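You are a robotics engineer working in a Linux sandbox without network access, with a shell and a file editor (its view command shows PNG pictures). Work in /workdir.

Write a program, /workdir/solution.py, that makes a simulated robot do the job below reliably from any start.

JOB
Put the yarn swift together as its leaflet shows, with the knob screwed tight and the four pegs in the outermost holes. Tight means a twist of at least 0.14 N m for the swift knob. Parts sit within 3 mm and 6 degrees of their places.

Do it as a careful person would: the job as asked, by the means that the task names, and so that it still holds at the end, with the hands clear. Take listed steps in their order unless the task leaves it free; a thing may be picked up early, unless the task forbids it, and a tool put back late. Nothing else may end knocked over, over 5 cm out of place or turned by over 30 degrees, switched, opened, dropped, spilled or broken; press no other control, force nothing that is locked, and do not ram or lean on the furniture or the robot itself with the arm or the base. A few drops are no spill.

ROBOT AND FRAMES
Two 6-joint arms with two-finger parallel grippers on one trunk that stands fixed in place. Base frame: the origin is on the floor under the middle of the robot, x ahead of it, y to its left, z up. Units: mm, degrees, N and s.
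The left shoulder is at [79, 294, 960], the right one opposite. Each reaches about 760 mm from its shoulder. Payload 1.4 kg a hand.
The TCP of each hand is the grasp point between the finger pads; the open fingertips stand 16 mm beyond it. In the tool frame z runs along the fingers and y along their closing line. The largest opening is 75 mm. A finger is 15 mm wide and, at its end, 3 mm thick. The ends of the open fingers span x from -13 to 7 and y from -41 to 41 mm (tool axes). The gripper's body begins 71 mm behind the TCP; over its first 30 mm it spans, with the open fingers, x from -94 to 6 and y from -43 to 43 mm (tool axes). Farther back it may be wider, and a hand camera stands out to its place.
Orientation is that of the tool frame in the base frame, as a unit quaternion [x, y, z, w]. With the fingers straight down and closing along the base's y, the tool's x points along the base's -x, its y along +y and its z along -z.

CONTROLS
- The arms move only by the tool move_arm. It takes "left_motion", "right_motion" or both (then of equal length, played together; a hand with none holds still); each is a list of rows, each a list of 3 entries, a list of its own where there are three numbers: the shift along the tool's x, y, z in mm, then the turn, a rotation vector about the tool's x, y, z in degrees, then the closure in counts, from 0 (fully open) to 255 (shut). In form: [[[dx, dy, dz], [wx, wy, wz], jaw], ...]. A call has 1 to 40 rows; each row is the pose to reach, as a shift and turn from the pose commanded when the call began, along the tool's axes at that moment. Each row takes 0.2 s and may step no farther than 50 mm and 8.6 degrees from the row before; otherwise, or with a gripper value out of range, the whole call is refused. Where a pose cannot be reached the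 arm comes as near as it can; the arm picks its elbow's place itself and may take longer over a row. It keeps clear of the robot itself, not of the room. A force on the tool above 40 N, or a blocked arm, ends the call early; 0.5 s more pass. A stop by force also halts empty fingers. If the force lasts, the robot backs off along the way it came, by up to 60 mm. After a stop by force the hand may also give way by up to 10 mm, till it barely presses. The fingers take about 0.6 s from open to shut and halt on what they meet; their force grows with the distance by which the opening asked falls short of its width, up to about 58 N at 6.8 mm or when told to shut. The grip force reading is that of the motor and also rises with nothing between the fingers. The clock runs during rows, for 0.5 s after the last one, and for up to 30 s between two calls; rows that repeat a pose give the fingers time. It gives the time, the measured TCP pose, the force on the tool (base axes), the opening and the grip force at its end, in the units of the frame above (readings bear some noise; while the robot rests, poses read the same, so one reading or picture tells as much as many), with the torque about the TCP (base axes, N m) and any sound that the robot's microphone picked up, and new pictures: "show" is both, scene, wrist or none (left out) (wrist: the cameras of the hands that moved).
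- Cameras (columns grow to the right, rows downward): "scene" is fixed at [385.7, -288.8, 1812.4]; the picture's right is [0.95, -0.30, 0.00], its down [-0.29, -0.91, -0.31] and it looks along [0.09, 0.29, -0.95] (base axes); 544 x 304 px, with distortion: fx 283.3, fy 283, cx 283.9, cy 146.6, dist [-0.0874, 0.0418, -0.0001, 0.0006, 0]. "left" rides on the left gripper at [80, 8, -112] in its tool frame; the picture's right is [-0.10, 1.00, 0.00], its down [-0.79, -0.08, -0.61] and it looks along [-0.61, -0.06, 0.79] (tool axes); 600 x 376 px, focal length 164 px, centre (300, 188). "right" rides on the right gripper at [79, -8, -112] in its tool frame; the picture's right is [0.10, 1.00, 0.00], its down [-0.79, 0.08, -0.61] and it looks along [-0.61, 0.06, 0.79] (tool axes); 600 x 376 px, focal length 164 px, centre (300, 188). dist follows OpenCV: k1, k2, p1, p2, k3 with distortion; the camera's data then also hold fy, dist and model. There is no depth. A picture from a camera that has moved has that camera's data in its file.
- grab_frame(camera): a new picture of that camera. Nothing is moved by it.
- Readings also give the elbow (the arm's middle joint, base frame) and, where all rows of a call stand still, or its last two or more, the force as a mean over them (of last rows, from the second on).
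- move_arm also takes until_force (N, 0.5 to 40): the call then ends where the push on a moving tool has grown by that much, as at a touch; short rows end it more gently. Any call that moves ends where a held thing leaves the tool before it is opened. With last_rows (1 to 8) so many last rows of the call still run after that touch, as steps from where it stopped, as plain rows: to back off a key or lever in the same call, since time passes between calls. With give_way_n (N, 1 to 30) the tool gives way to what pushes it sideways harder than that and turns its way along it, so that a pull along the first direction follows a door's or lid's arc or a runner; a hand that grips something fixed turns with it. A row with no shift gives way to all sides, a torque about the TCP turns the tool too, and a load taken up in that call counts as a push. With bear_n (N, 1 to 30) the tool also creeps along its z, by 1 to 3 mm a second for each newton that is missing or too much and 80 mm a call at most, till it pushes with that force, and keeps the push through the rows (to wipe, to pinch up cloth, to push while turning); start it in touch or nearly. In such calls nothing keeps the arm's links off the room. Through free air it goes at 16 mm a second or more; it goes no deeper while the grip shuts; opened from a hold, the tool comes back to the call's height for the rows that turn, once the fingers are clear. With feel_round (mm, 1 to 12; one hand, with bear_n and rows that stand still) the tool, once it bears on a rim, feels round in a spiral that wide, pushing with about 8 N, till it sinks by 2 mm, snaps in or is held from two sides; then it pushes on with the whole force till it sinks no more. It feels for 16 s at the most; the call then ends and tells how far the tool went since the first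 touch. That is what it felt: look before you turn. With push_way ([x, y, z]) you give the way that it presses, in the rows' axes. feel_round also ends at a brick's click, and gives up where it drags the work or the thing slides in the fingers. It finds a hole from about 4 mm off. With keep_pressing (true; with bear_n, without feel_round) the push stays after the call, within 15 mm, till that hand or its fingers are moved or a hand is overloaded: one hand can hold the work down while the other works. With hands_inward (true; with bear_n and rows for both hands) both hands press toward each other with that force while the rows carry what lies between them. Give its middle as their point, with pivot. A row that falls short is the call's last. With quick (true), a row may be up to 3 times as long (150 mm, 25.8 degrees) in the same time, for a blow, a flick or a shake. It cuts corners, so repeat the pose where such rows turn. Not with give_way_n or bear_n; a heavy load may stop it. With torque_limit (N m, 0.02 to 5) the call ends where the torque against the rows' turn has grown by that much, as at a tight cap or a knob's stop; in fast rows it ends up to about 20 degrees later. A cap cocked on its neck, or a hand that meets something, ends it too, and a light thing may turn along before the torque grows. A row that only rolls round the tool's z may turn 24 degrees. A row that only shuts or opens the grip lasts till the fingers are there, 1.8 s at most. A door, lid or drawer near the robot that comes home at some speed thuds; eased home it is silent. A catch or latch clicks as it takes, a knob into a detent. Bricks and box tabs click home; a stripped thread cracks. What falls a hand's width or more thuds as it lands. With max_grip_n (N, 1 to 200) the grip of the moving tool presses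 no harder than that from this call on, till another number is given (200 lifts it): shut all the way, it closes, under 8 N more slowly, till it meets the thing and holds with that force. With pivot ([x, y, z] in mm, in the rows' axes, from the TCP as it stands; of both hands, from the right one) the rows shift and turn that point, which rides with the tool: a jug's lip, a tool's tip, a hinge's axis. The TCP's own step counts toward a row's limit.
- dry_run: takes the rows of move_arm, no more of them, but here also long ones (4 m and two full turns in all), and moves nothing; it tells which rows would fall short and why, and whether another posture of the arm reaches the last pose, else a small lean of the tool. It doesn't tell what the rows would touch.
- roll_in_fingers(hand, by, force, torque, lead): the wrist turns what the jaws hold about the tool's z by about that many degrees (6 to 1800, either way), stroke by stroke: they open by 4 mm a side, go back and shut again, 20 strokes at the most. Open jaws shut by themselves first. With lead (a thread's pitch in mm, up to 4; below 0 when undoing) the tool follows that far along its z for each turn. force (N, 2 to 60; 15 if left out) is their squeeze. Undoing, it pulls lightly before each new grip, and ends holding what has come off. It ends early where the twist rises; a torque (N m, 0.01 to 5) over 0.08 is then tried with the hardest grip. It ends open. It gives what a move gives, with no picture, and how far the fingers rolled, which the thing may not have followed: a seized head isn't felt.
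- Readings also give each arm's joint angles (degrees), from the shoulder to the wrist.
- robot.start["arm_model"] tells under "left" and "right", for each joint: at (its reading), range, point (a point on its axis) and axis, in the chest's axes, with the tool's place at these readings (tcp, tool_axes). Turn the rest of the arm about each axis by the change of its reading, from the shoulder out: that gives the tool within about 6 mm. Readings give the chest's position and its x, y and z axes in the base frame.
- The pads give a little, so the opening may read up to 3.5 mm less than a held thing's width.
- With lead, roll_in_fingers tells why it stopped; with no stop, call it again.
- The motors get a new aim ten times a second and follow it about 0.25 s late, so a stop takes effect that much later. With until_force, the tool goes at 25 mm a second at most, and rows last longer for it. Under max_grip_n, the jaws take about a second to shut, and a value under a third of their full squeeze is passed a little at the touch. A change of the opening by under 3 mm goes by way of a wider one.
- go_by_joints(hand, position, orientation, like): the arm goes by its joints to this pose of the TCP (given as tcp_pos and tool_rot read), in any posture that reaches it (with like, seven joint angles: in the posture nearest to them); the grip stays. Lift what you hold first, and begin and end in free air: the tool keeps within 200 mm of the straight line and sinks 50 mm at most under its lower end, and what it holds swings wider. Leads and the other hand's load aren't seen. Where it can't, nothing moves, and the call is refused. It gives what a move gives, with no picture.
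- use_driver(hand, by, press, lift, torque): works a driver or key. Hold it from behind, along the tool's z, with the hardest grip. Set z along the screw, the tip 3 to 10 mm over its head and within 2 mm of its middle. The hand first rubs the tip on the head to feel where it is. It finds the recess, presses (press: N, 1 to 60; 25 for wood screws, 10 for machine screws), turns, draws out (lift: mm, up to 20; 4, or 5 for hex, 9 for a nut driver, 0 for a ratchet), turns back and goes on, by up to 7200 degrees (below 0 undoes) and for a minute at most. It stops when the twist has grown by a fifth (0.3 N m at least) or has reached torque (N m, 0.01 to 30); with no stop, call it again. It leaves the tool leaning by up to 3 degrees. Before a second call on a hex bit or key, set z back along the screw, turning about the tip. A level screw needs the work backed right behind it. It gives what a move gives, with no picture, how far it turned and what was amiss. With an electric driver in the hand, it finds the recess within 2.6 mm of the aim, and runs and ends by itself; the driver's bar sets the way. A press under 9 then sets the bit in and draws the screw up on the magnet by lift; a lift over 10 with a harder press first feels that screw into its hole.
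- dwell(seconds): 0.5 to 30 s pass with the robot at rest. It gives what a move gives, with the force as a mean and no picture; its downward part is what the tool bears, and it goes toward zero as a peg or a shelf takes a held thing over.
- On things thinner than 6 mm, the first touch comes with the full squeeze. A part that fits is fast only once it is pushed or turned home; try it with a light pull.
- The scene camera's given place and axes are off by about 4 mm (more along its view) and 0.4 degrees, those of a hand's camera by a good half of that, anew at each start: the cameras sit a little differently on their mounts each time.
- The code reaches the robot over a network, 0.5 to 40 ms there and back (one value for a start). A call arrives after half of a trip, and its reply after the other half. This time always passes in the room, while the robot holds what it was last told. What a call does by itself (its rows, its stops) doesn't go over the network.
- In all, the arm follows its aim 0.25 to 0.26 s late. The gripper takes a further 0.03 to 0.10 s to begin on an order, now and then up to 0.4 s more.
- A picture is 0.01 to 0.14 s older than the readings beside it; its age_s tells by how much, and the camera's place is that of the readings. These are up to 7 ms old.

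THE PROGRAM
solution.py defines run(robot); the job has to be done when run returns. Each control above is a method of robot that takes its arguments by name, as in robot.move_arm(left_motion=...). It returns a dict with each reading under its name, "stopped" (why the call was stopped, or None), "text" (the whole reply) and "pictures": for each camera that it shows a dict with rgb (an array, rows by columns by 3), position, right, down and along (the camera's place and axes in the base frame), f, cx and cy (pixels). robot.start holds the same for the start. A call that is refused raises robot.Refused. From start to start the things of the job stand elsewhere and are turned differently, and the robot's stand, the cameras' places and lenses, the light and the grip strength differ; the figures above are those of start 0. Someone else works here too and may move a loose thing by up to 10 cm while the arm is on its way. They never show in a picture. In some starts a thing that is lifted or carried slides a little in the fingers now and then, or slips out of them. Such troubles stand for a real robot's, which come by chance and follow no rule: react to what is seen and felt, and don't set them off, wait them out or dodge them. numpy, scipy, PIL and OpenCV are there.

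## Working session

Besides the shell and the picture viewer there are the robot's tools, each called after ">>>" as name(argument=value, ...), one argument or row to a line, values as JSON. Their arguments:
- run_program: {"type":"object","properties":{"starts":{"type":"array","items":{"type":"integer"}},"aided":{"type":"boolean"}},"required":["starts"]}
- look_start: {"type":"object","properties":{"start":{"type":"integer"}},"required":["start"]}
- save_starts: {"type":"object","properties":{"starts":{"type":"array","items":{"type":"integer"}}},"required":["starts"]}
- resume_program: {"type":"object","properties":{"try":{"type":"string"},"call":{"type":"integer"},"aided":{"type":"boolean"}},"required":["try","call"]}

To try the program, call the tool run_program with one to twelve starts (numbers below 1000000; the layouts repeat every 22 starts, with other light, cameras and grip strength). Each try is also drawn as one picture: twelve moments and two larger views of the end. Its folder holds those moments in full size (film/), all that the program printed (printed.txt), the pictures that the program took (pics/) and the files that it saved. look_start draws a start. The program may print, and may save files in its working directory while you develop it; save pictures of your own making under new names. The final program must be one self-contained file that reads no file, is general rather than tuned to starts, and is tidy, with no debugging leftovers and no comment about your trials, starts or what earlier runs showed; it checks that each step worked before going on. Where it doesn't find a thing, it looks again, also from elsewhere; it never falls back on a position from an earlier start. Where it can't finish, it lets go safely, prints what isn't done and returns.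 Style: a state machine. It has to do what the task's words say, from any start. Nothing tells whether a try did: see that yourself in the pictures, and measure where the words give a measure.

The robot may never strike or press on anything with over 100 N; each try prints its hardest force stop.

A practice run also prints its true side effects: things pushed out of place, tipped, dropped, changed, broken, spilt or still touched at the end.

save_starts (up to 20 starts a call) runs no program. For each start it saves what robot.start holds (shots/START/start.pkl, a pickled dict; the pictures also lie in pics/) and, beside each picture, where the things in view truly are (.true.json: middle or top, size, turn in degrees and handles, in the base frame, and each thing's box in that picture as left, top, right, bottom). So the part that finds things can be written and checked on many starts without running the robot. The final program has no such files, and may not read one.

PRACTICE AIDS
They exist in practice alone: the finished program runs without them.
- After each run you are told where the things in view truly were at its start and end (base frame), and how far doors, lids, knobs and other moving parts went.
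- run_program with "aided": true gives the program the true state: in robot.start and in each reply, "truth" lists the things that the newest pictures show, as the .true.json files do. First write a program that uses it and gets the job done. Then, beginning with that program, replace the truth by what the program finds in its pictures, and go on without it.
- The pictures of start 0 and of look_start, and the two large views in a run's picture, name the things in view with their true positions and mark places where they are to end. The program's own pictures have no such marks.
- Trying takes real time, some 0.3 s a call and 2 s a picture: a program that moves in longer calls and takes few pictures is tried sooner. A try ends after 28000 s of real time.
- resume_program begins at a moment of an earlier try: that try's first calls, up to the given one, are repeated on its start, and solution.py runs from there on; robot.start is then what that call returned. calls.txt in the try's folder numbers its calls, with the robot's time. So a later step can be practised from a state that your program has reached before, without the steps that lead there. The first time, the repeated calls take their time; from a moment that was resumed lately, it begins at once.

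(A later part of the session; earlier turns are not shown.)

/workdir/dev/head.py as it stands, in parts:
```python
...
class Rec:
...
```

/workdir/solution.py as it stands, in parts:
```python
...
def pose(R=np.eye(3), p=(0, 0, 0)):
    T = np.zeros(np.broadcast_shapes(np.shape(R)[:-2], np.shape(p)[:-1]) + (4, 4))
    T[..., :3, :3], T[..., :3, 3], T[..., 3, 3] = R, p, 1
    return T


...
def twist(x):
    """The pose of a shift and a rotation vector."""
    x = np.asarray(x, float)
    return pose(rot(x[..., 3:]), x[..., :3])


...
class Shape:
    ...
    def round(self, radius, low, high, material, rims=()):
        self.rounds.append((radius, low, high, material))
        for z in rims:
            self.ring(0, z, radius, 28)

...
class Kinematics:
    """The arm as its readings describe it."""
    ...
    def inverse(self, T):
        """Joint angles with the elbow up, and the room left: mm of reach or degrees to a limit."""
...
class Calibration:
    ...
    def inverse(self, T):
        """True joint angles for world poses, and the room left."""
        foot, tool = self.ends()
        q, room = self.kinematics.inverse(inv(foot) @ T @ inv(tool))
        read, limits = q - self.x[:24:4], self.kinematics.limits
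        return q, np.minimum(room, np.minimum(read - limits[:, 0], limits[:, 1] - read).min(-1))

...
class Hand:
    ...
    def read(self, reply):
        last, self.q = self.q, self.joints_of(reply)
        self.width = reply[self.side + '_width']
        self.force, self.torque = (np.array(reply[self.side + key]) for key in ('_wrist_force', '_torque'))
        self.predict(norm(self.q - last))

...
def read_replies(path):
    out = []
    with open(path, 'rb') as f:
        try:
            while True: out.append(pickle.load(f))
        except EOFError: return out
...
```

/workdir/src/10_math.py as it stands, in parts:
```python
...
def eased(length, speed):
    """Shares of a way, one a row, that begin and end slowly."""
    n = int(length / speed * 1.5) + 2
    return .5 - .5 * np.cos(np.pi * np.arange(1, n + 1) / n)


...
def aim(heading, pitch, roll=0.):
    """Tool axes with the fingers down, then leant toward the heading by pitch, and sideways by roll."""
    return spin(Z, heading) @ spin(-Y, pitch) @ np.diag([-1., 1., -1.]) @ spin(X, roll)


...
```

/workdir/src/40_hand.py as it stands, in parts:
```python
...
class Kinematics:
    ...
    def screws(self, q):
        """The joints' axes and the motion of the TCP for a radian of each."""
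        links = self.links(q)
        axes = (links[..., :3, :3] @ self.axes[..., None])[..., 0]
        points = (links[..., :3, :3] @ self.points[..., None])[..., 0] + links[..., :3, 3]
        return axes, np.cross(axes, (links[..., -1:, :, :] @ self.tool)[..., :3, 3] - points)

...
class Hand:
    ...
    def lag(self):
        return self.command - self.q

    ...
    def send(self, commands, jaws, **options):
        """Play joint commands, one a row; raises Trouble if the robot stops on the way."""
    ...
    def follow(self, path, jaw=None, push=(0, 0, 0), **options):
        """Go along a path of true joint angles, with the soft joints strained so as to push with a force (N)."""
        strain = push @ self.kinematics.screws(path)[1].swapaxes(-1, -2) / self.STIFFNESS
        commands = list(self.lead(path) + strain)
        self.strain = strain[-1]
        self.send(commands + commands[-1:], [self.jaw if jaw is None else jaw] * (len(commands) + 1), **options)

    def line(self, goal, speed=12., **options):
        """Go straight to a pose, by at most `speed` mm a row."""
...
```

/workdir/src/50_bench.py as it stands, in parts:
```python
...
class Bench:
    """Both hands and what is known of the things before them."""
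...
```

View /workdir/v/s.png

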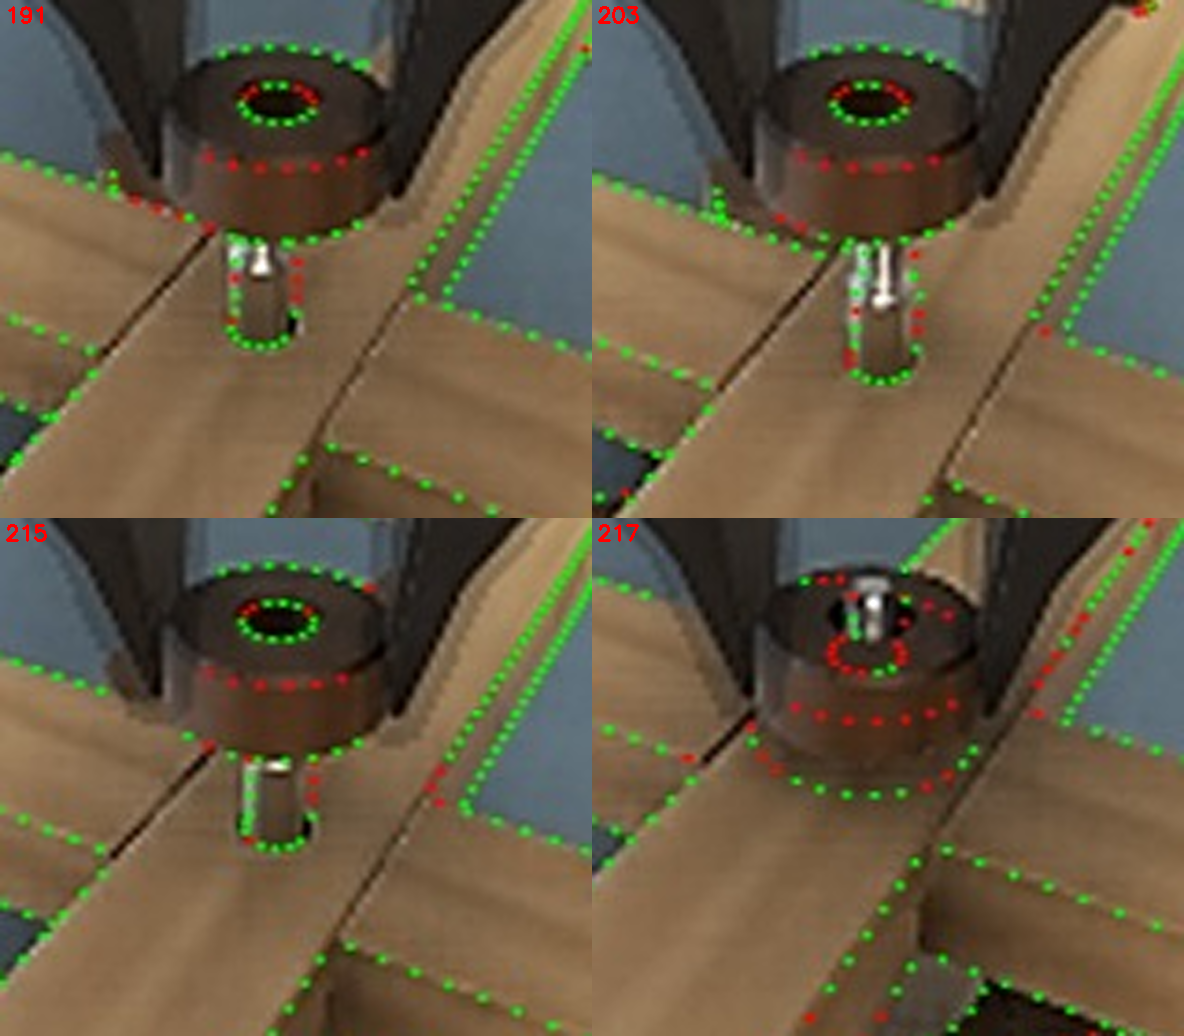

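```bash
cd /workdir; cat > dev/t15.py <<'E'
exec(open('/workdir/solution.py').read())
import glob
# rebuild command and reading for each move from the logs (commands are chained from the start)
def chain(parts):
    log={}
    for run,a,z in parts:
        for n,name,kw,r in read_replies(glob.glob(f'/workdir/runs/{run}*/replies.pkl')[0]):
            if a<n<=z or (n==0 and a==0): log[n]=(name,kw,r)
    return log
def moves(log,side):
    st=log[0][2]; K=Kinematics(st,side)
    P=lambda r: pose(Rotation.from_quat(r[side+'_tool_rot']).as_matrix(), r[side+'_tcp_pos'])
    C=P(st); q=K.inverse(C)[0]; out=[]
    for n in sorted(log):
        name,kw,r=log[n]
        if name=='move_arm' and side+'_motion' in kw:
            rows=kw[side+'_motion']; cs=K.inverse(np.array([C]+[C@twist(x[0]+x[1]) for x in rows]))[0]; C=C@twist(rows[-1][0]+rows[-1][1])
            q2=K.inverse(P(r))[0]; out.append((n,cs,q,q2,r)); q=q2
    return K,out
if __name__=='__main__':
    log=chain([('011',0,49),('012',49,112),('015',112,189),('016',189,999)])
    for side in ('right',):
        K,out=moves(log,side)
        for n,cs,q,q2,r in out:
            if n>60: print(f'{n:3d} dc',(cs[-1]-cs[0]).round(2),'dq',(q2-q).round(2),'lag',(cs[-1]-q2).round(2),r[side+'_wrist_force'],len(cs))
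E
python dev/t15.py | sed 's/  */ /g' | cut -c1-190
```

```text
 62 dc [-0.56 0.83 3.43 -3.04 -0.28 -0.53] dq [-0.3 0.44 3.04 -3.16 0.05 -0.89] lag [-0.19 0.88 -0.2 -0.01 0.15 -0.27] [-0.2, 0.6, 1.2] 10
 64 dc [-0.25 0.3 0.68 -0.87 -0.34 0.72] dq [-0.31 0.61 0.3 -0.48 -0.22 -0.02] lag [-0.12 0.57 0.18 -0.4 0.02 0.47] [0.9, 0.4, 1.5] 5
 66 dc [ 0.2 -0.62 0.08 -0.18 -0.19 0.27] dq [ 0.17 -0.04 0.38 -0.59 0.02 0.16] lag [-0.09 -0.02 -0.12 0.01 -0.19 0.58] [2.6, 1.5, -0.9] 4
 68 dc [ 0.07 -0.35 -0.44 0.56 -0.31 0.13] dq [ 0.01 0.19 -0.75 0.88 -0.07 0.29] lag [-0.03 -0.56 0.19 -0.31 -0.42 0.43] [-2.6, -1.7, -1.2] 4
 70 dc [ 0.12 -0.5 0.67 -0.83 -0.06 -0.32] dq [ 0.01 -0.22 0.65 -0.88 -0.2 0. ] lag [ 0.08 -0.85 0.2 -0.26 -0.29 0.11] [3.2, 2.9, -0.3] 4
 71 dc [ 0.25 1.62 2.31 -2.92 0.42 -0.26] dq [ 0.11 0.26 2.31 -2.67 0.06 -0.01] lag [ 0.22 0.51 0.2 -0.51 0.08 -0.13] [-2.8, -1.5, 1.3] 9
 73 dc [ 0.07 3.51 5.01 -8.19 0.21 -0.1 ] dq [ 0.14 3.15 5.22 -8.21 0.08 -0.09] lag [ 0.14 0.88 -0.01 -0.49 0.22 -0.15] [0.5, -0.1, 0.8] 22
 75 dc [-0.1 0.64 0.47 -1.08 0.18 -0.09] dq [-0.03 0.02 0.76 -1.01 0.08 0.03] lag [ 0.08 1.5 -0.3 -0.56 0.31 -0.27] [0.6, -0.1, 4.2] 7
 77 dc [0. 0. 0. 0. 0. 0.] dq [ 0. 0.37 -0.09 0.03 0.12 -0.09] lag [ 0.07 1.13 -0.21 -0.59 0.2 -0.18] [-1.7, -1.2, 2.4] 5
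 78 dc [-0.08 -5.32 -4.72 8.98 -0.03 -0.04] dq [-0.02 -3.42 -3.95 7.73 -0.02 -0.01] lag [ 0.02 -0.76 -0.99 0.66 0.18 -0.21] [-0.6, -0.3, -1.9] 6
 80 dc [-63.69 -52.19 47.59 18.06 -8.5 -32.9 ] dq [-63.39 -52.38 46.34 18.73 -7.96 -32.63] lag [-0.28 -0.57 0.27 -0. -0.36 -0.48] [2.8, 0.5, 1.0] 32
171 dc [ 34.69 47.91 -29.62 -30.28 8.93 32.73] dq [ 34.31 46.55 -29.9 -29.64 8.26 31.9 ] lag [ 0.1 0.79 0.55 -0.64 0.31 0.35] [0.3, -0.3, 1.8] 28
173 dc [-0.56 2.19 1.81 -3.96 0.02 -0.72] dq [-0.23 2.03 2.28 -4.43 -0.02 0. ] lag [-0.23 0.94 0.08 -0.18 0.36 -0.38] [0.1, 0.8, 0.9] 8
175 dc [-0.27 1.92 0.37 -2.4 -0.02 -0.25] dq [-0.38 2.34 -0.23 -1.75 -0.04 -0.36] lag [-0.12 0.52 0.69 -0.82 0.38 -0.26] [-1.0, 0.2, 1.3] 7
177 dc [ 0. 0. -0. 0. 0. 0.] dq [-0.01 0.09 0.22 -0.43 0.01 -0.01] lag [-0.11 0.43 0.47 -0.39 0.38 -0.25] [-0.6, 0.7, 1.6] 7
179 dc [-0.02 -3.78 -2.15 4.78 -0.02 -0.02] dq [ 0.09 -2.53 -0.65 3.42 0.12 0.07] lag [-0.23 -0.82 -1.04 0.97 0.24 -0.34] [-0.9, 0.4, -1.2] 5
180 dc [ 30.22 4.44 -24.61 21.36 0.13 1.37] dq [ 29.61 2.76 -24.77 21.71 -0.07 0.72] lag [ 0.39 0.86 -0.87 0.61 0.44 0.31] [-2.5, -2.8, -1.1] 21
182 dc [ 0.01 2.45 -1.79 0.58 0.36 1.03] dq [ 0.24 2.71 -1.99 0.78 0.45 0.74] lag [ 0.17 0.61 -0.67 0.42 0.35 0.6 ] [-3.7, -3.9, -0.7] 8
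184 dc [-0.66 1.31 -1.67 0.87 -0.65 0.26] dq [-0.28 1.23 -1.77 0.87 -0.11 0.36] lag [-0.21 0.69 -0.57 0.42 -0.19 0.49] [-4.5, -2.7, -0.7] 5
186 dc [-0.31 0.24 -0.19 -0.55 -0.37 -0.34] dq [-0.2 0.49 -0.35 -0.04 -0.06 0.07] lag [-0.33 0.43 -0.41 -0.1 -0.5 0.08] [-3.8, -2.9, -0.9] 4
188 dc [-0.08 0.08 3.82 -3.91 -0.21 -0.24] dq [-0.22 -0.61 1.85 -1.98 -0.63 -0.07] lag [-0.18 1.12 1.55 -2.03 -0.08 -0.09] [1.5, 2.6, 6.0] 9
190 dc [-0.01 0.41 -5.28 5.53 0.79 -0.28] dq [-0. 1.16 -3.26 3.21 0.3 -0.11] lag [-0.19 0.37 -0.47 0.29 0.41 -0.26] [-3.8, -2.8, -0.2] 7
192 dc [ 0.04 -1.08 1.4 -2.05 0.26 -0.21] dq [-0.09 -0.48 1.3 -1.75 0.47 0.05] lag [-0.07 -0.24 -0.37 -0.01 0.19 -0.52] [1.2, 1.8, 0.2] 5
194 dc [ 0.28 0.11 2.64 -2.67 -0.64 -0.17] dq [ 0.19 -0.91 2.18 -1.98 -0.22 -0.19] lag [ 0.02 0.78 0.08 -0.7 -0.22 -0.51] [0.4, 0.5, 4.3] 8
196 dc [-0.15 2.03 -1.26 2.03 -0.28 0.16] dq [-0.08 0.5 -1. 0.75 -0.03 -0.29] lag [-0.05 2.31 -0.18 0.59 -0.47 -0.05] [-3.4, -2.2, 3.7] 14
197 dc [-0.11 0.33 -0.61 0.29 -0.03 0.06] dq [-0.12 0.16 -0.33 0.23 -0.15 0.13] lag [-0.04 2.48 -0.45 0.64 -0.36 -0.13] [-5.0, -3.2, 3.9] 14
198 dc [-0.03 0.37 -0.7 0.32 0.05 -0.06] dq [ 0.02 0.74 -1.43 0.98 -0.25 -0.16] lag [-0.09 2.11 0.28 -0.02 -0.05 -0.02] [-4.5, -3.8, 3.8] 14
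200 dc [ 0.98 -3.72 -0.78 1.42 0.85 0.92] dq [ 0.8 -0.3 0.03 1.01 0.44 0.67] lag [ 0.09 -1.31 -0.52 0.39 0.36 0.23] [0.7, 1.2, -1.8] 7
202 dc [-0.23 -0.58 2.12 -2.4 0.01 -0.06] dq [-0.08 -0.58 0.98 -1.6 0.1 0.07] lag [-0.06 -1.31 0.61 -0.41 0.27 0.09] [4.9, 3.3, 0.3] 5
204 dc [-0.2 -0.05 2.24 -2.31 -0.2 -0.23] dq [-0.2 -0.76 2.16 -1.91 -0.07 0.02] lag [-0.06 -0.59 0.69 -0.81 0.14 -0.16] [2.6, 2.6, 0.9] 9
206 dc [-0.25 3.32 -1.61 2.09 -0.27 -0.25] dq [ 0. 0.59 -1.05 0.71 0.01 -0.1 ] lag [-0.32 2.14 0.13 0.57 -0.13 -0.3 ] [-4.5, -3.6, 3.7] 14
207 dc [-0.07 0.32 -0.58 0.27 -0.26 -0.05] dq [-0.23 0.41 -0.81 0.61 -0.74 -0. ] lag [-0.15 2.05 0.36 0.24 0.35 -0.35] [-5.5, -4.5, 3.3] 14
208 dc [ 0.01 0.35 -0.65 0.29 0.18 -0.03] dq [-0.02 0.37 -0.74 0.53 0.06 0. ] lag [-0.12 2.03 0.45 -0.01 0.47 -0.38] [-4.7, -3.6, 4.2] 14
210 dc [ 0.31 -4.84 1.92 -0.24 0.75 -0.12] dq [ 0.12 -0.96 1.58 -0.2 0.47 -0.06] lag [ 0.07 -1.85 0.78 -0.05 0.76 -0.45] [1.5, 1.7, -0.2] 7
212 dc [ 0.25 -0.86 1.8 -1.79 0.23 -0.06] dq [ 0.11 -1.29 1.82 -1.4 0.31 -0.25] lag [ 0.21 -1.42 0.76 -0.43 0.68 -0.26] [3.7, 3.2, -0.1] 5
214 dc [ 0.18 0.85 2. -2.22 -0.26 0.4 ] dq [ 0.23 -0.25 2.06 -1.9 0.09 0.1 ] lag [ 0.15 -0.32 0.7 -0.75 0.32 0.03] [2.3, 1.8, 0.1] 9
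216 dc [-0.53 2.76 -1.72 2.23 -0.63 -0.1 ] dq [-0.29 1.36 0.19 -0.61 -0.14 0.15] lag [-0.09 1.08 -1.21 2.09 -0.17 -0.22] [-3.4, -3.0, -0.6] 14
```

```bash
cd /workdir; cat > dev/t16.py <<'E'
__name__='x'; exec(open('/workdir/dev/t15.py').read())
log=chain([('011',0,49),('012',49,112),('015',112,189),('016',189,999)])
W=400; im=np.full((2*W,3*W,3),255,np.uint8)
for side,col in (('right',0),('left',1)):
    K,out=moves(log,side)
    for n,cs,q,q2,r in out:
        ax,mo=K.screws(q2); tau=-(mo@np.array(r[side+'_wrist_force'])+ax@np.array(r[side+'_torque'])*1000); lag=cs[-1]-q2
        if side=='right' and n>170: print(n,'dq',(q2-q).round(1),'lag',lag.round(2),'tau',tau.round())
        for j in range(6):
            s=(1000,2500,2500,800,400,400)[j]; d=(q2-q)[j]
            c=(0,0,255) if d>.4 else (255,0,0) if d<-.4 else (0,160,0)
            p=(int(j%3*W+W/2+lag[j]/2.6*W/2),int(j//3*W+W/2-tau[j]/s*W/2))
            cv2.circle(im,p,3,c,-1 if col==0 else 1)
for j in range(6):
    x,y=j%3*W,j//3*W; cv2.rectangle(im,(x,y),(x+W,y+W),(0,0,0)); cv2.line(im,(x+W//2,y),(x+W//2,y+W),(180,)*3); cv2.line(im,(x,y+W//2),(x+W,y+W//2),(180,)*3)
cv2.imwrite('v/s.png',im)
E
python dev/t16.py | sed 's/  */ /g'
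```

```text
171 dq [ 34.3 46.6 -29.9 -29.6 8.3 31.9] lag [ 0.1 0.79 0.55 -0.64 0.31 0.35] tau [134. 822. 512. 67. -26. 37.]
173 dq [-0.2 2. 2.3 -4.4 -0. 0. ] lag [-0.23 0.94 0.08 -0.18 0.36 -0.38] tau [-398. 459. 311. 84. 152. -22.]
175 dq [-0.4 2.3 -0.2 -1.8 -0. -0.4] lag [-0.12 0.52 0.69 -0.82 0.38 -0.26] tau [-115. 351. -77. -251. 34. -46.]
177 dq [-0. 0.1 0.2 -0.4 0. -0. ] lag [-0.11 0.43 0.47 -0.39 0.38 -0.25] tau [-323. 675. 258. -36. 121. -85.]
179 dq [ 0.1 -2.5 -0.6 3.4 0.1 0.1] lag [-0.23 -0.82 -1.04 0.97 0.24 -0.34] tau [-255. -708. -607. -243. 92. -12.]
180 dq [ 29.6 2.8 -24.8 21.7 -0.1 0.7] lag [ 0.39 0.86 -0.87 0.61 0.44 0.31] tau [ 358. -843. -1197. -868. -84. 61.]
182 dq [ 0.2 2.7 -2. 0.8 0.5 0.7] lag [ 0.17 0.61 -0.67 0.42 0.35 0.6 ] tau [ 446. -897. -1535. -1267. -122. 70.]
184 dq [-0.3 1.2 -1.8 0.9 -0.1 0.4] lag [-0.21 0.69 -0.57 0.42 -0.19 0.49] tau [ -320. -926. -1524. -1270. 92. 48.]
186 dq [-0.2 0.5 -0.3 -0. -0.1 0.1] lag [-0.33 0.43 -0.41 -0.1 -0.5 0.08] tau [ 28. -999. -1479. -1178. -46. 43.]
188 dq [-0.2 -0.6 1.9 -2. -0.6 -0.1] lag [-0.18 1.12 1.55 -2.03 -0.08 -0.09] tau [-616. 3357. 2431. 864. 137. -57.]
190 dq [-0. 1.2 -3.3 3.2 0.3 -0.1] lag [-0.19 0.37 -0.47 0.29 0.41 -0.26] tau [ 22. -593. -1210. -1104. 9. -6.]
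192 dq [-0.1 -0.5 1.3 -1.7 0.5 0. ] lag [-0.07 -0.24 -0.37 -0.01 0.19 -0.52] tau [-330. 308. 553. 471. 150. -110.]
194 dq [ 0.2 -0.9 2.2 -2. -0.2 -0.2] lag [ 0.02 0.78 0.08 -0.7 -0.22 -0.51] tau [ -47. 2243. 1386. 292. 44. -59.]
196 dq [-0.1 0.5 -1. 0.7 -0. -0.3] lag [-0.05 2.31 -0.18 0.59 -0.47 -0.05] tau [-134. 1451. 50. -804. 33. 13.]
197 dq [-0.1 0.2 -0.3 0.2 -0.1 0.1] lag [-0.04 2.48 -0.45 0.64 -0.36 -0.13] tau [ -234. 1292. -421. -1295. 46. 50.]
198 dq [ 0. 0.7 -1.4 1. -0.3 -0.2] lag [-0.09 2.11 0.28 -0.02 -0.05 -0.02] tau [ 220. 1293. -381. -1249. -54. 21.]
200 dq [ 0.8 -0.3 0. 1. 0.4 0.7] lag [ 0.09 -1.31 -0.52 0.39 0.36 0.23] tau [-320. -726. -143. 292. 123. 2.]
202 dq [-0.1 -0.6 1. -1.6 0.1 0.1] lag [-0.06 -1.31 0.61 -0.41 0.27 0.09] tau [ 109. 750. 1530. 1363. -6. 30.]
204 dq [-0.2 -0.8 2.2 -1.9 -0.1 0. ] lag [-0.06 -0.59 0.69 -0.81 0.14 -0.16] tau [-297. 831. 1166. 861. 44. -1.]
206 dq [ 0. 0.6 -1. 0.7 0. -0.1] lag [-0.32 2.14 0.13 0.57 -0.13 -0.3 ] tau [ 152. 1244. -405. -1222. -51. -18.]
207 dq [-0.2 0.4 -0.8 0.6 -0.7 -0. ] lag [-0.15 2.05 0.36 0.24 0.35 -0.35] tau [ 197. 862. -884. -1587. -40. 6.]
208 dq [-0. 0.4 -0.7 0.5 0.1 0. ] lag [-0.12 2.03 0.45 -0.01 0.47 -0.38] tau [ 72. 1479. -294. -1254. -6. -9.]
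210 dq [ 0.1 -1. 1.6 -0.2 0.5 -0.1] lag [ 0.07 -1.85 0.78 -0.05 0.76 -0.45] tau [-234. 133. 499. 507. 154. -62.]
212 dq [ 0.1 -1.3 1.8 -1.4 0.3 -0.2] lag [ 0.21 -1.42 0.76 -0.43 0.68 -0.26] tau [-198. 495. 1248. 1169. 130. -46.]
214 dq [ 0.2 -0.3 2.1 -1.9 0.1 0.1] lag [ 0.15 -0.32 0.7 -0.75 0.32 0.03] tau [-62. 330. 749. 638. 23. 16.]
216 dq [-0.3 1.4 0.2 -0.6 -0.1 0.1] lag [-0.09 1.08 -1.21 2.09 -0.17 -0.22] tau [ 188. -827. -1353. -1040. -75. 46.]
```

View /workdir/v/s.png

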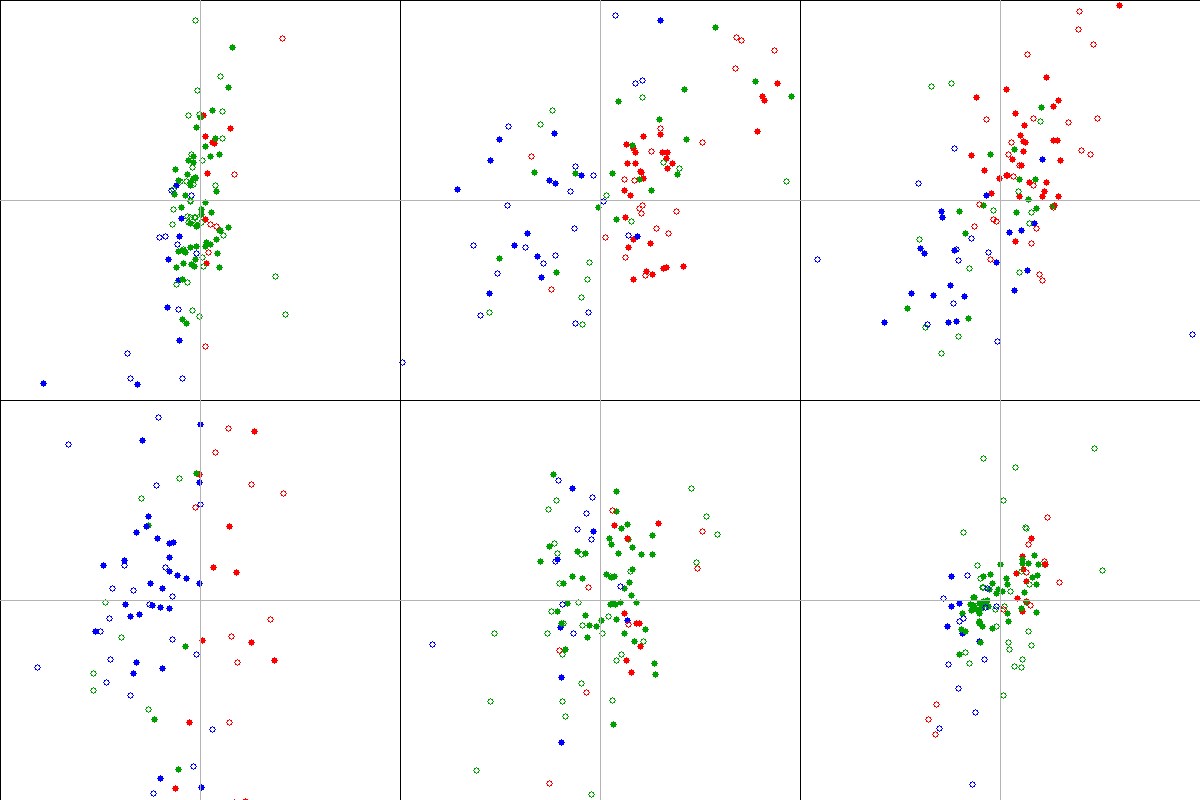

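```bash
cd /workdir; cat > dev/x7.py <<'E'
def run(robot):
    robot = Rec(robot); b = Bench(robot); h = b.hands[1]
    q = h.calibration.inverse(pose(aim(35, 24), (460, -20, 900)))[0]
    h.follow(h.true_q + np.outer(eased(5 * abs(q - h.true_q).max(), 36), q - h.true_q))
    c0 = h.command.copy(); out = []
    def go(tag, cs):
        h.send([c0 + c for c in cs], [0] * len(cs)); out.append((tag, h.command - c0, h.q - c0, h.force, robot.last['t']))
    S = np.array([1, 1, 1, -1, 1, 1.])
    for k in list(range(1, 9)) + list(range(7, -9, -1)) + list(range(-7, 1)): go('stair', [S * k * .35])
    for k in range(3): go('wait', [S * 0] * 4)
    S2 = np.array([1, 1, -1, 1, -1, 1.])
    for k in list(range(1, 7)) + list(range(5, -7, -1)) + list(range(-5, 1)): go('stair2', [S2 * k * .45])
    rng = np.random.default_rng(0); A = np.array([.6, 2, 1.4, 1.4, 1, 1])
    for k in range(6):
        c = rng.normal(size=6) * 1.5
        go('jump', [c] * 2); go('wait', [c] * 2)
        go('shake', [c + A * a for a in (1, 1, -.8, -.8, .6, .6, -.45, -.45, .3, .3, -.15, 0)])
    pickle.dump(out, open('id.pkl', 'wb'))
    for o in out:
        if not o[0].startswith('stair'): print(o[0], o[1] - o[2], o[3])
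E
dev/mk dev/head.py dev/log.py dev/x7.py
```

```text
(no output)
```

>>> run_program(
  starts=[0],
)

```text
start 0: the program ran to its end; ended at 80 s after 78 calls; force stops 0; side effects: none; picture: runs/017_start0/film.png
truly, at the start (base frame, mm): cross foot middle [373.0, -214.0, 759.0], turned 83.0 degrees; nylon spacer middle [526.0, -386.0, 757.0], turned -2.0 degrees; wooden washer middle [543.0, -237.0, 755.0], turned 76.0 degrees; swift arm middle [587.0, 53.0, 758.0], turned -90.0 degrees; swift arm middle [648.0, -7.0, 758.0], turned -90.0 degrees; skein peg middle [472.0, 353.0, 816.0], turned -90.0 degrees; skein peg middle [472.0, 303.0, 816.0], turned -90.0 degrees; skein peg middle [472.0, 253.0, 816.0], turned -90.0 degrees; skein peg middle [472.0, 203.0, 816.0], turned -90.0 degrees; swift knob middle [565.0, -291.0, 759.0], turned -40.0 degrees; swift base middle [472.0, 23.0, 790.0], turned -45.0 degrees; blue parts board middle [522.0, 23.0, 754.0], turned -90.0 degrees
truly, at the end (base frame, mm): cross foot middle [373.0, -214.0, 759.0], turned 83.0 degrees; nylon spacer middle [526.0, -386.0, 757.0], turned -2.0 degrees; wooden washer middle [543.0, -237.0, 755.0], turned 76.0 degrees; swift arm middle [587.0, 53.0, 758.0], turned -90.0 degrees; swift arm middle [648.0, -7.0, 758.0], turned -90.0 degrees; skein peg middle [472.0, 353.0, 816.0], turned -90.0 degrees; skein peg middle [472.0, 303.0, 816.0], turned -90.0 degrees; skein peg middle [472.0, 253.0, 816.0], turned -90.0 degrees; skein peg middle [472.0, 203.0, 816.0], turned -90.0 degrees; swift knob middle [565.0, -291.0, 759.0], turned -40.0 degrees; swift base middle [472.0, 23.0, 790.0], turned -45.0 degrees; blue parts board middle [522.0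, 23.0, 754.0], turned -90.0 degrees; yarn swift leaflet middle [857.0, 79.0, 873.0], turned -78.0 degrees
wait [0.29 0.45 0.09 0.09 0.51 0.31] [-2.2 -2.2  0.3]
wait [0.28 0.47 0.06 0.1  0.51 0.31] [-2.1 -1.2  0.6]
wait [0.31 0.48 0.03 0.14 0.65 0.42] [-1.2 -1.5  0.4]
jump [ 0.21  0.2   0.57  0.14 -0.51  0.35] [ 0.3 -0.2  1. ]
wait [ 0.2   0.19  0.6   0.13 -0.51  0.34] [-0.5 -0.5  0.7]
shake [ 0.28 -0.67 -0.25  0.08  0.15  0.15] [ 2.   1.4 -1.3]
jump [ 0.13  0.82 -0.25 -0.83  0.1  -0.34] [-3.8 -1.9  0.7]
wait [ 0.13  0.82 -0.25 -0.83  0.1  -0.34] [-3.4 -2.6  0.1]
shake [-0.18 -0.1   0.35 -0.23 -0.17 -0.22] [2.9 2.2 0.6]
jump [-0.26 -1.53  0.29 -0.25 -0.21 -0.49] [ 0.7  0.6 -0.2]
wait [-0.25 -1.44  0.17 -0.11 -0.23 -0.48] [ 0.8  1.  -0.7]
shake [-0.06 -0.35  0.26 -0.22 -0.2  -0.24] [ 2.6  1.1 -0.2]
jump [ 0.12  0.54  0.57  0.5  -0.38  0.13] [1.1 1.  1.9]
wait [ 0.15  0.58  0.45  0.61 -0.24  0.25] [ 1.  -0.3  0.3]
shake [-0.13 -0.64  0.53 -0.36 -0.05 -0.19] [2.4 1.2 0.6]
jump [ 0.25 -1.52  0.25 -1.17  0.12 -0.51] [-0.8 -0.1 -1.4]
wait [ 0.23 -1.44  0.12 -1.01  0.08 -0.52] [ 0.8  0.1 -1.8]
shake [-0.02  0.01 -1.08  0.36  0.12  0.09] [-0.4  0.  -0.7]
jump [-0.28 -0.49 -0.08  0.47  0.55  0.05] [1.1 0.9 1.1]
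wait [-0.28 -0.49 -0.1   0.49  0.55  0.05] [ 1.2  0.9 -0.2]
shake [ 0.13 -0.22  0.57 -0.12  0.04 -0.  ] [2.2 2.  1.5]
```

```bash
cd /workdir; cat > /tmp/t.py <<'E'
import pickle,numpy as np,cv2
out=pickle.load(open('runs/017_start0/id.pkl','rb'))
W=400; im=np.full((2*W,3*W,3),255,np.uint8)
for tag,col in (('stair',(0,0,255)),('stair2',(255,0,0))):
    o=[x for x in out if x[0]==tag]
    for j in range(6):
        P=np.array([(j%3*W+W/2+x[1][j]/3.2*W/2, j//3*W+W/2-(x[1][j]-x[2][j])/2.2*W/2) for x in o]).astype(np.int32)
        cv2.polylines(im,[P],False,col,1,cv2.LINE_AA)
        for p in P: cv2.circle(im,tuple(map(int,p)),2,col,-1)
        cv2.circle(im,tuple(map(int,P[0])),6,col,1)
for j in range(6):
    x,y=j%3*W,j//3*W; cv2.rectangle(im,(x,y),(x+W,y+W),(0,0,0)); cv2.line(im,(x+W//2,y),(x+W//2,y+W),(180,)*3)
    for v in (-1,0,1): cv2.line(im,(x,int(y+W/2-v/2.2*W/2)),(x+W,int(y+W/2-v/2.2*W/2)),(180,)*3)
cv2.imwrite('v/s.png',im)
print([round(x[4],2) for x in out[:6]])
E
python /tmp/t.py
```

```text
[5.7, 6.4, 7.1, 7.9, 8.6, 9.3]
```

View /workdir/v/s.png

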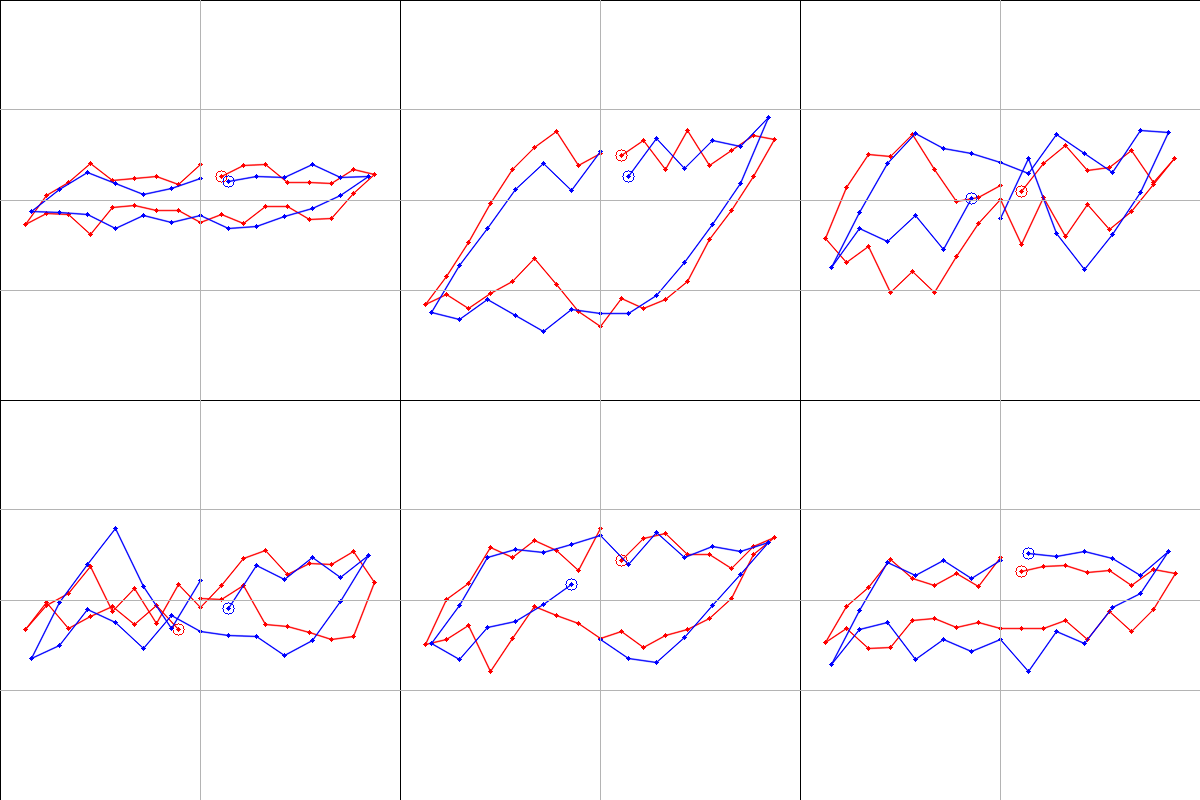

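```bash
cd /workdir; cat > /tmp/t.py <<'E'
__name__='x'; exec(open('/workdir/dev/t15.py').read())
log=chain([('017',0,999)]); K,out=moves(log,'right')
for n,cs,q,q2,r in out[:40]:
    j=np.array(r['right_joint angles'])[K.JOINTS]; pc=r['pictures'].get('right')
    print(n,(cs[-1]-q2).round(2),(cs[-1]-j).round(2),r['right_tool_rot'],r['right_tcp_pos'],r['right_elbow'])
print(log[5][2].keys()); print(log[5][2]['text'])
E
python /tmp/t.py | sed 's/  */ /g'
```

```text
1 [ 0.29 0.39 -0.46 -0.24 0.33 0.4 ] [ 0.35 0.36 -0.4 -0.36 0.29 0.38] [-0.295, 0.933, 0.067, 0.195] [459.2, -18.8, 897.1] [209.2, -196.0, 1168.9]
2 [ 0.26 0.5 0.08 -0.32 0.43 0.31] [ 0.3 0.51 0.15 -0.41 0.34 0.33] [-0.294, 0.933, 0.067, 0.197] [459.0, -15.4, 896.4] [208.8, -194.0, 1168.0]
3 [ 0.37 0.67 0.39 -0.05 0.67 0.37] [0.35 0.76 0.3 0.04 0.69 0.38] [-0.293, 0.932, 0.068, 0.2] [459.6, -12.6, 895.3] [208.8, -194.0, 1168.0]
4 [ 0.39 0.35 0.59 -0.26 0.73 0.37] [ 0.4 0.41 0.65 -0.31 0.64 0.43] [-0.293, 0.934, 0.065, 0.195] [457.5, -11.3, 889.1] [210.0, -191.0, 1166.0]
5 [ 0.19 0.77 0.31 -0.06 0.5 0.3 ] [ 0.15 0.76 0.4 -0.16 0.49 0.28] [-0.293, 0.934, 0.062, 0.196] [455.0, -9.0, 886.9] [209.1, -189.9, 1166.1]
6 [ 0.18 0.39 0.34 -0.18 0.5 0.33] [ 0.2 0.31 0.45 -0.31 0.54 0.33] [-0.293, 0.935, 0.058, 0.19] [452.4, -8.1, 879.5] [211.1, -187.0, 1164.0]
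7 [ 0.18 0.55 0.53 -0.31 0.35 0.16] [ 0.15 0.56 0.5 -0.36 0.39 0.28] [-0.291, 0.936, 0.055, 0.19] [451.1, -6.6, 877.3] [210.2, -186.1, 1163.0]
8 [ 0.33 0.71 0.19 -0.03 0.59 0.33] [ 0.3 0.71 0.15 -0.01 0.44 0.33] [-0.291, 0.936, 0.054, 0.188] [449.3, -6.1, 872.7] [210.0, -185.1, 1163.0]
9 [ 0.27 0.68 0.44 -0.32 0.69 0.29] [ 0.35 0.66 0.4 -0.26 0.69 0.28] [-0.291, 0.937, 0.052, 0.185] [446.8, -4.2, 869.1] [210.9, -183.0, 1161.0]
10 [ 0.06 0.27 0.15 -0.06 0.51 -0.11] [ 0.1 0.31 0.15 -0.01 0.44 -0.07] [-0.29, 0.938, 0.053, 0.184] [447.1, -4.8, 868.9] [210.9, -183.0, 1161.0]
11 [-0.21 -0.11 -0.14 0.08 0.01 -0.35] [-0.15 -0.14 -0.1 0.04 0.09 -0.42] [-0.29, 0.938, 0.051, 0.183] [447.3, -6.1, 868.8] [212.1, -183.8, 1161.1]
12 [-0.22 -0.42 -0.34 0.37 -0.2 -0.13] [-0.2 -0.39 -0.35 0.39 -0.16 -0.07] [-0.292, 0.937, 0.051, 0.184] [449.5, -8.1, 869.8] [211.9, -184.9, 1160.8]
13 [-0.08 -0.88 -0.06 -0.13 -0.33 -0.44] [-0.05 -0.94 0. -0.06 -0.41 -0.42] [-0.289, 0.939, 0.051, 0.181] [451.2, -11.3, 871.4] [212.9, -185.9, 1161.0]
14 [-0.07 -1.09 -0.41 0.13 -0.4 -0.23] [-0.1 -0.99 -0.45 0.19 -0.46 -0.27] [-0.291, 0.938, 0.052, 0.181] [452.6, -13.5, 872.5] [213.0, -187.3, 1162.1]
15 [-0.26 -1.18 0.02 -0.25 -0.52 -0.32] [-0.25 -1.14 -0.1 -0.16 -0.41 -0.32] [-0.292, 0.937, 0.054, 0.183] [454.1, -13.5, 878.0] [213.1, -187.8, 1161.9]
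16 [-0.17 -1.08 -0.5 0.17 -0.35 -0.32] [-0.2 -1.19 -0.35 -0.01 -0.36 -0.27] [-0.292, 0.937, 0.058, 0.185] [455.7, -15.5, 880.9] [213.0, -189.9, 1163.2]
17 [-0.25 -1.38 -0. -0.07 -0.42 -0.31] [-0.25 -1.34 0. -0.06 -0.41 -0.32] [-0.293, 0.936, 0.06, 0.187] [458.1, -15.9, 885.2] [213.0, -191.1, 1164.1]
18 [-0.11 -1.22 -0.27 0.16 -0.25 -0.25] [-0.1 -1.29 -0.15 0.09 -0.26 -0.27] [-0.293, 0.935, 0.064, 0.19] [460.3, -18.0, 889.7] [213.1, -193.1, 1165.0]
19 [-0.12 -0.92 -0.63 0.46 -0.17 -0.31] [-0.15 -0.94 -0.5 0.34 -0.21 -0.32] [-0.293, 0.934, 0.068, 0.194] [461.8, -19.3, 894.9] [211.1, -194.9, 1166.9]
20 [-0.06 -0.64 -1.03 0.55 -0.07 -0.21] [-0.1 -0.69 -0.85 0.49 -0.16 -0.37] [-0.294, 0.933, 0.071, 0.196] [462.7, -21.7, 899.6] [210.0, -197.9, 1169.1]
21 [-0.08 -0.89 -0.8 0.29 -0.42 -0.22] [-0.05 -0.94 -0.8 0.24 -0.41 -0.22] [-0.294, 0.933, 0.07, 0.197] [464.7, -24.1, 902.9] [210.1, -199.0, 1169.0]
22 [-0.39 -1.02 -1.03 0.41 -0.78 -0.53] [-0.3 -1.09 -0.95 0.29 -0.76 -0.47] [-0.294, 0.933, 0.07, 0.198] [464.8, -24.6, 905.1] [210.1, -199.0, 1169.0]
23 [-0.16 -1.18 -0.53 0.4 -0.28 -0.54] [-0.15 -1.14 -0.5 0.34 -0.21 -0.52] [-0.293, 0.931, 0.077, 0.202] [468.5, -25.4, 911.0] [210.0, -201.1, 1170.0]
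24 [-0.15 -1.03 -0.7 0.53 -0.43 -0.32] [-0.2 -0.99 -0.75 0.59 -0.46 -0.37] [-0.295, 0.93, 0.078, 0.206] [470.4, -27.7, 915.8] [209.1, -202.9, 1172.2]
25 [-0.27 -1.14 -0.44 0.2 -0.49 -0.48] [-0.25 -1.14 -0.3 0.14 -0.51 -0.52] [-0.295, 0.929, 0.08, 0.207] [471.2, -28.7, 920.5] [209.2, -204.1, 1171.9]
26 [ 0.05 -0.83 0.12 -0.4 0.01 -0.08] [ 0. -0.79 0.15 -0.41 -0.06 -0.17] [-0.296, 0.929, 0.081, 0.206] [470.7, -28.2, 921.0] [209.2, -204.1, 1171.9]
27 [ 0.19 -0.46 0.48 -0.43 0.19 0.13] [ 0.25 -0.34 0.3 -0.26 0.19 0.08] [-0.296, 0.928, 0.081, 0.209] [471.1, -26.3, 921.6] [208.1, -204.1, 1172.0]
28 [ 0.4 -0.03 0.46 -0.35 0.58 0.44] [ 0.4 0.01 0.45 -0.41 0.54 0.43] [-0.297, 0.928, 0.082, 0.21] [470.5, -25.1, 920.7] [207.9, -202.8, 1172.0]
29 [ 0.21 0.34 0.7 -0.29 0.46 0.24] [ 0.25 0.36 0.7 -0.26 0.49 0.28] [-0.296, 0.928, 0.081, 0.213] [469.4, -21.3, 920.7] [207.2, -202.1, 1172.0]
30 [ 0.24 0.58 0.32 -0.27 0.66 0.16] [ 0.3 0.61 0.35 -0.31 0.74 0.23] [-0.295, 0.929, 0.08, 0.209] [466.4, -20.1, 916.2] [207.1, -200.9, 1172.1]
31 [ 0.26 0.77 -0.03 0.16 0.55 0.29] [0.25 0.76 0. 0.14 0.49 0.28] [-0.295, 0.929, 0.077, 0.209] [465.4, -18.8, 911.8] [206.9, -200.0, 1171.9]
32 [0.16 0.39 0.01 0.01 0.33 0.15] [ 0.2 0.41 0.05 -0.01 0.34 0.23] [-0.294, 0.931, 0.072, 0.203] [462.9, -17.4, 904.3] [208.0, -197.1, 1169.9]
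33 [0.39 0.52 0.15 0.02 0.79 0.46] [0.35 0.56 0.2 0.04 0.69 0.48] [-0.295, 0.931, 0.073, 0.202] [462.3, -16.1, 901.7] [208.9, -195.9, 1169.0]
34 [0.29 0.46 0.08 0.09 0.51 0.31] [ 0.35 0.46 0.2 -0.06 0.59 0.38] [-0.294, 0.931, 0.071, 0.202] [462.1, -16.0, 900.9] [208.9, -195.9, 1169.0]
35 [0.28 0.48 0.04 0.1 0.51 0.3 ] [ 0.35 0.46 0.2 -0.06 0.59 0.38] [-0.294, 0.931, 0.071, 0.202] [462.0, -16.0, 900.9] [208.9, -195.9, 1169.0]
36 [0.31 0.49 0.02 0.14 0.65 0.41] [ 0.35 0.46 0.2 -0.06 0.59 0.38] [-0.295, 0.931, 0.072, 0.202] [462.0, -15.9, 900.9] [208.9, -195.9, 1169.0]
37 [ 0.2 0.26 0.01 -0.09 0.17 0.51] [ 0.2 0.31 0.05 -0.11 0.14 0.43] [-0.297, 0.932, 0.071, 0.194] [457.9, -12.7, 897.0] [210.0, -193.0, 1167.1]
38 [ 0.25 0.68 -0.55 0.38 -0.06 0.48] [ 0.25 0.66 -0.5 0.34 -0.11 0.48] [-0.297, 0.933, 0.074, 0.192] [454.9, -9.4, 896.2] [209.0, -192.0, 1167.0]
39 [ 0.24 0.36 -0.19 0.23 -0.24 0.53] [ 0.2 0.31 -0.05 0.09 -0.26 0.43] [-0.298, 0.933, 0.076, 0.186] [452.3, -5.1, 893.6] [211.0, -189.0, 1164.1]
40 [ 0.38 0.67 -0.47 0.48 -0.3 0.45] [ 0.45 0.66 -0.5 0.54 -0.31 0.48] [-0.297, 0.934, 0.08, 0.183] [449.6, -1.9, 893.2] [210.1, -188.0, 1164.0]
dict_keys(['stopped', 'text', 't', 'left_tcp_pos', 'left_tool_rot', 'left_wrist_force', 'left_torque', 'left_width', 'left_grip_force', 'left_joint angles', 'left_elbow', 'right_tcp_pos', 'right_tool_rot', 'right_wrist_force', 'right_torque', 'right_width', 'right_grip_force', 'right_joint angles', 'right_elbow', "right joints allow a turn about the tool's z of", 'chest position', 'chest axes', 'pictures'])
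t: 7.9
left_tcp_pos: [347.9, 186.2, 970.8]
left_tool_rot: [0.002, 1.0, -0.005, 0.002]
left_wrist_force: [-1.0, 0.3, -0.4]
left_torque: [-0.02, 0.0, 0.0]
left_width: 74.9
left_grip_force: 0.1
left_joint angles: [18.7, 17.0, 0.0, 87.0, 75.6, 89.5, 18.5]
left_elbow: [152.0, 268.9, 1211.9]
right_tcp_pos: [455.0, -9.0, 886.9]
right_tool_rot: [-0.293, 0.934, 0.062, 0.196]
right_wrist_force: [1.3, 0.0, 0.4]
right_torque: [-0.01, 0.01, 0.05]
right_width: 74.9
right_grip_force: 0.1
right_joint angles: [36.5, 38.8, 0.0, 74.3, 43.2, 90.6, 1.5]
right_elbow: [209.1, -189.9, 1166.1]
right joints allow a turn about the tool's z of: [120.0, -120.0]
chest position: [0.1, -0.0, 960.1]
chest axes: [[1.0, 0.0, 0.0], [0.0, 1.0, 0.0], [0.0, 0.0, 1.0]]
```

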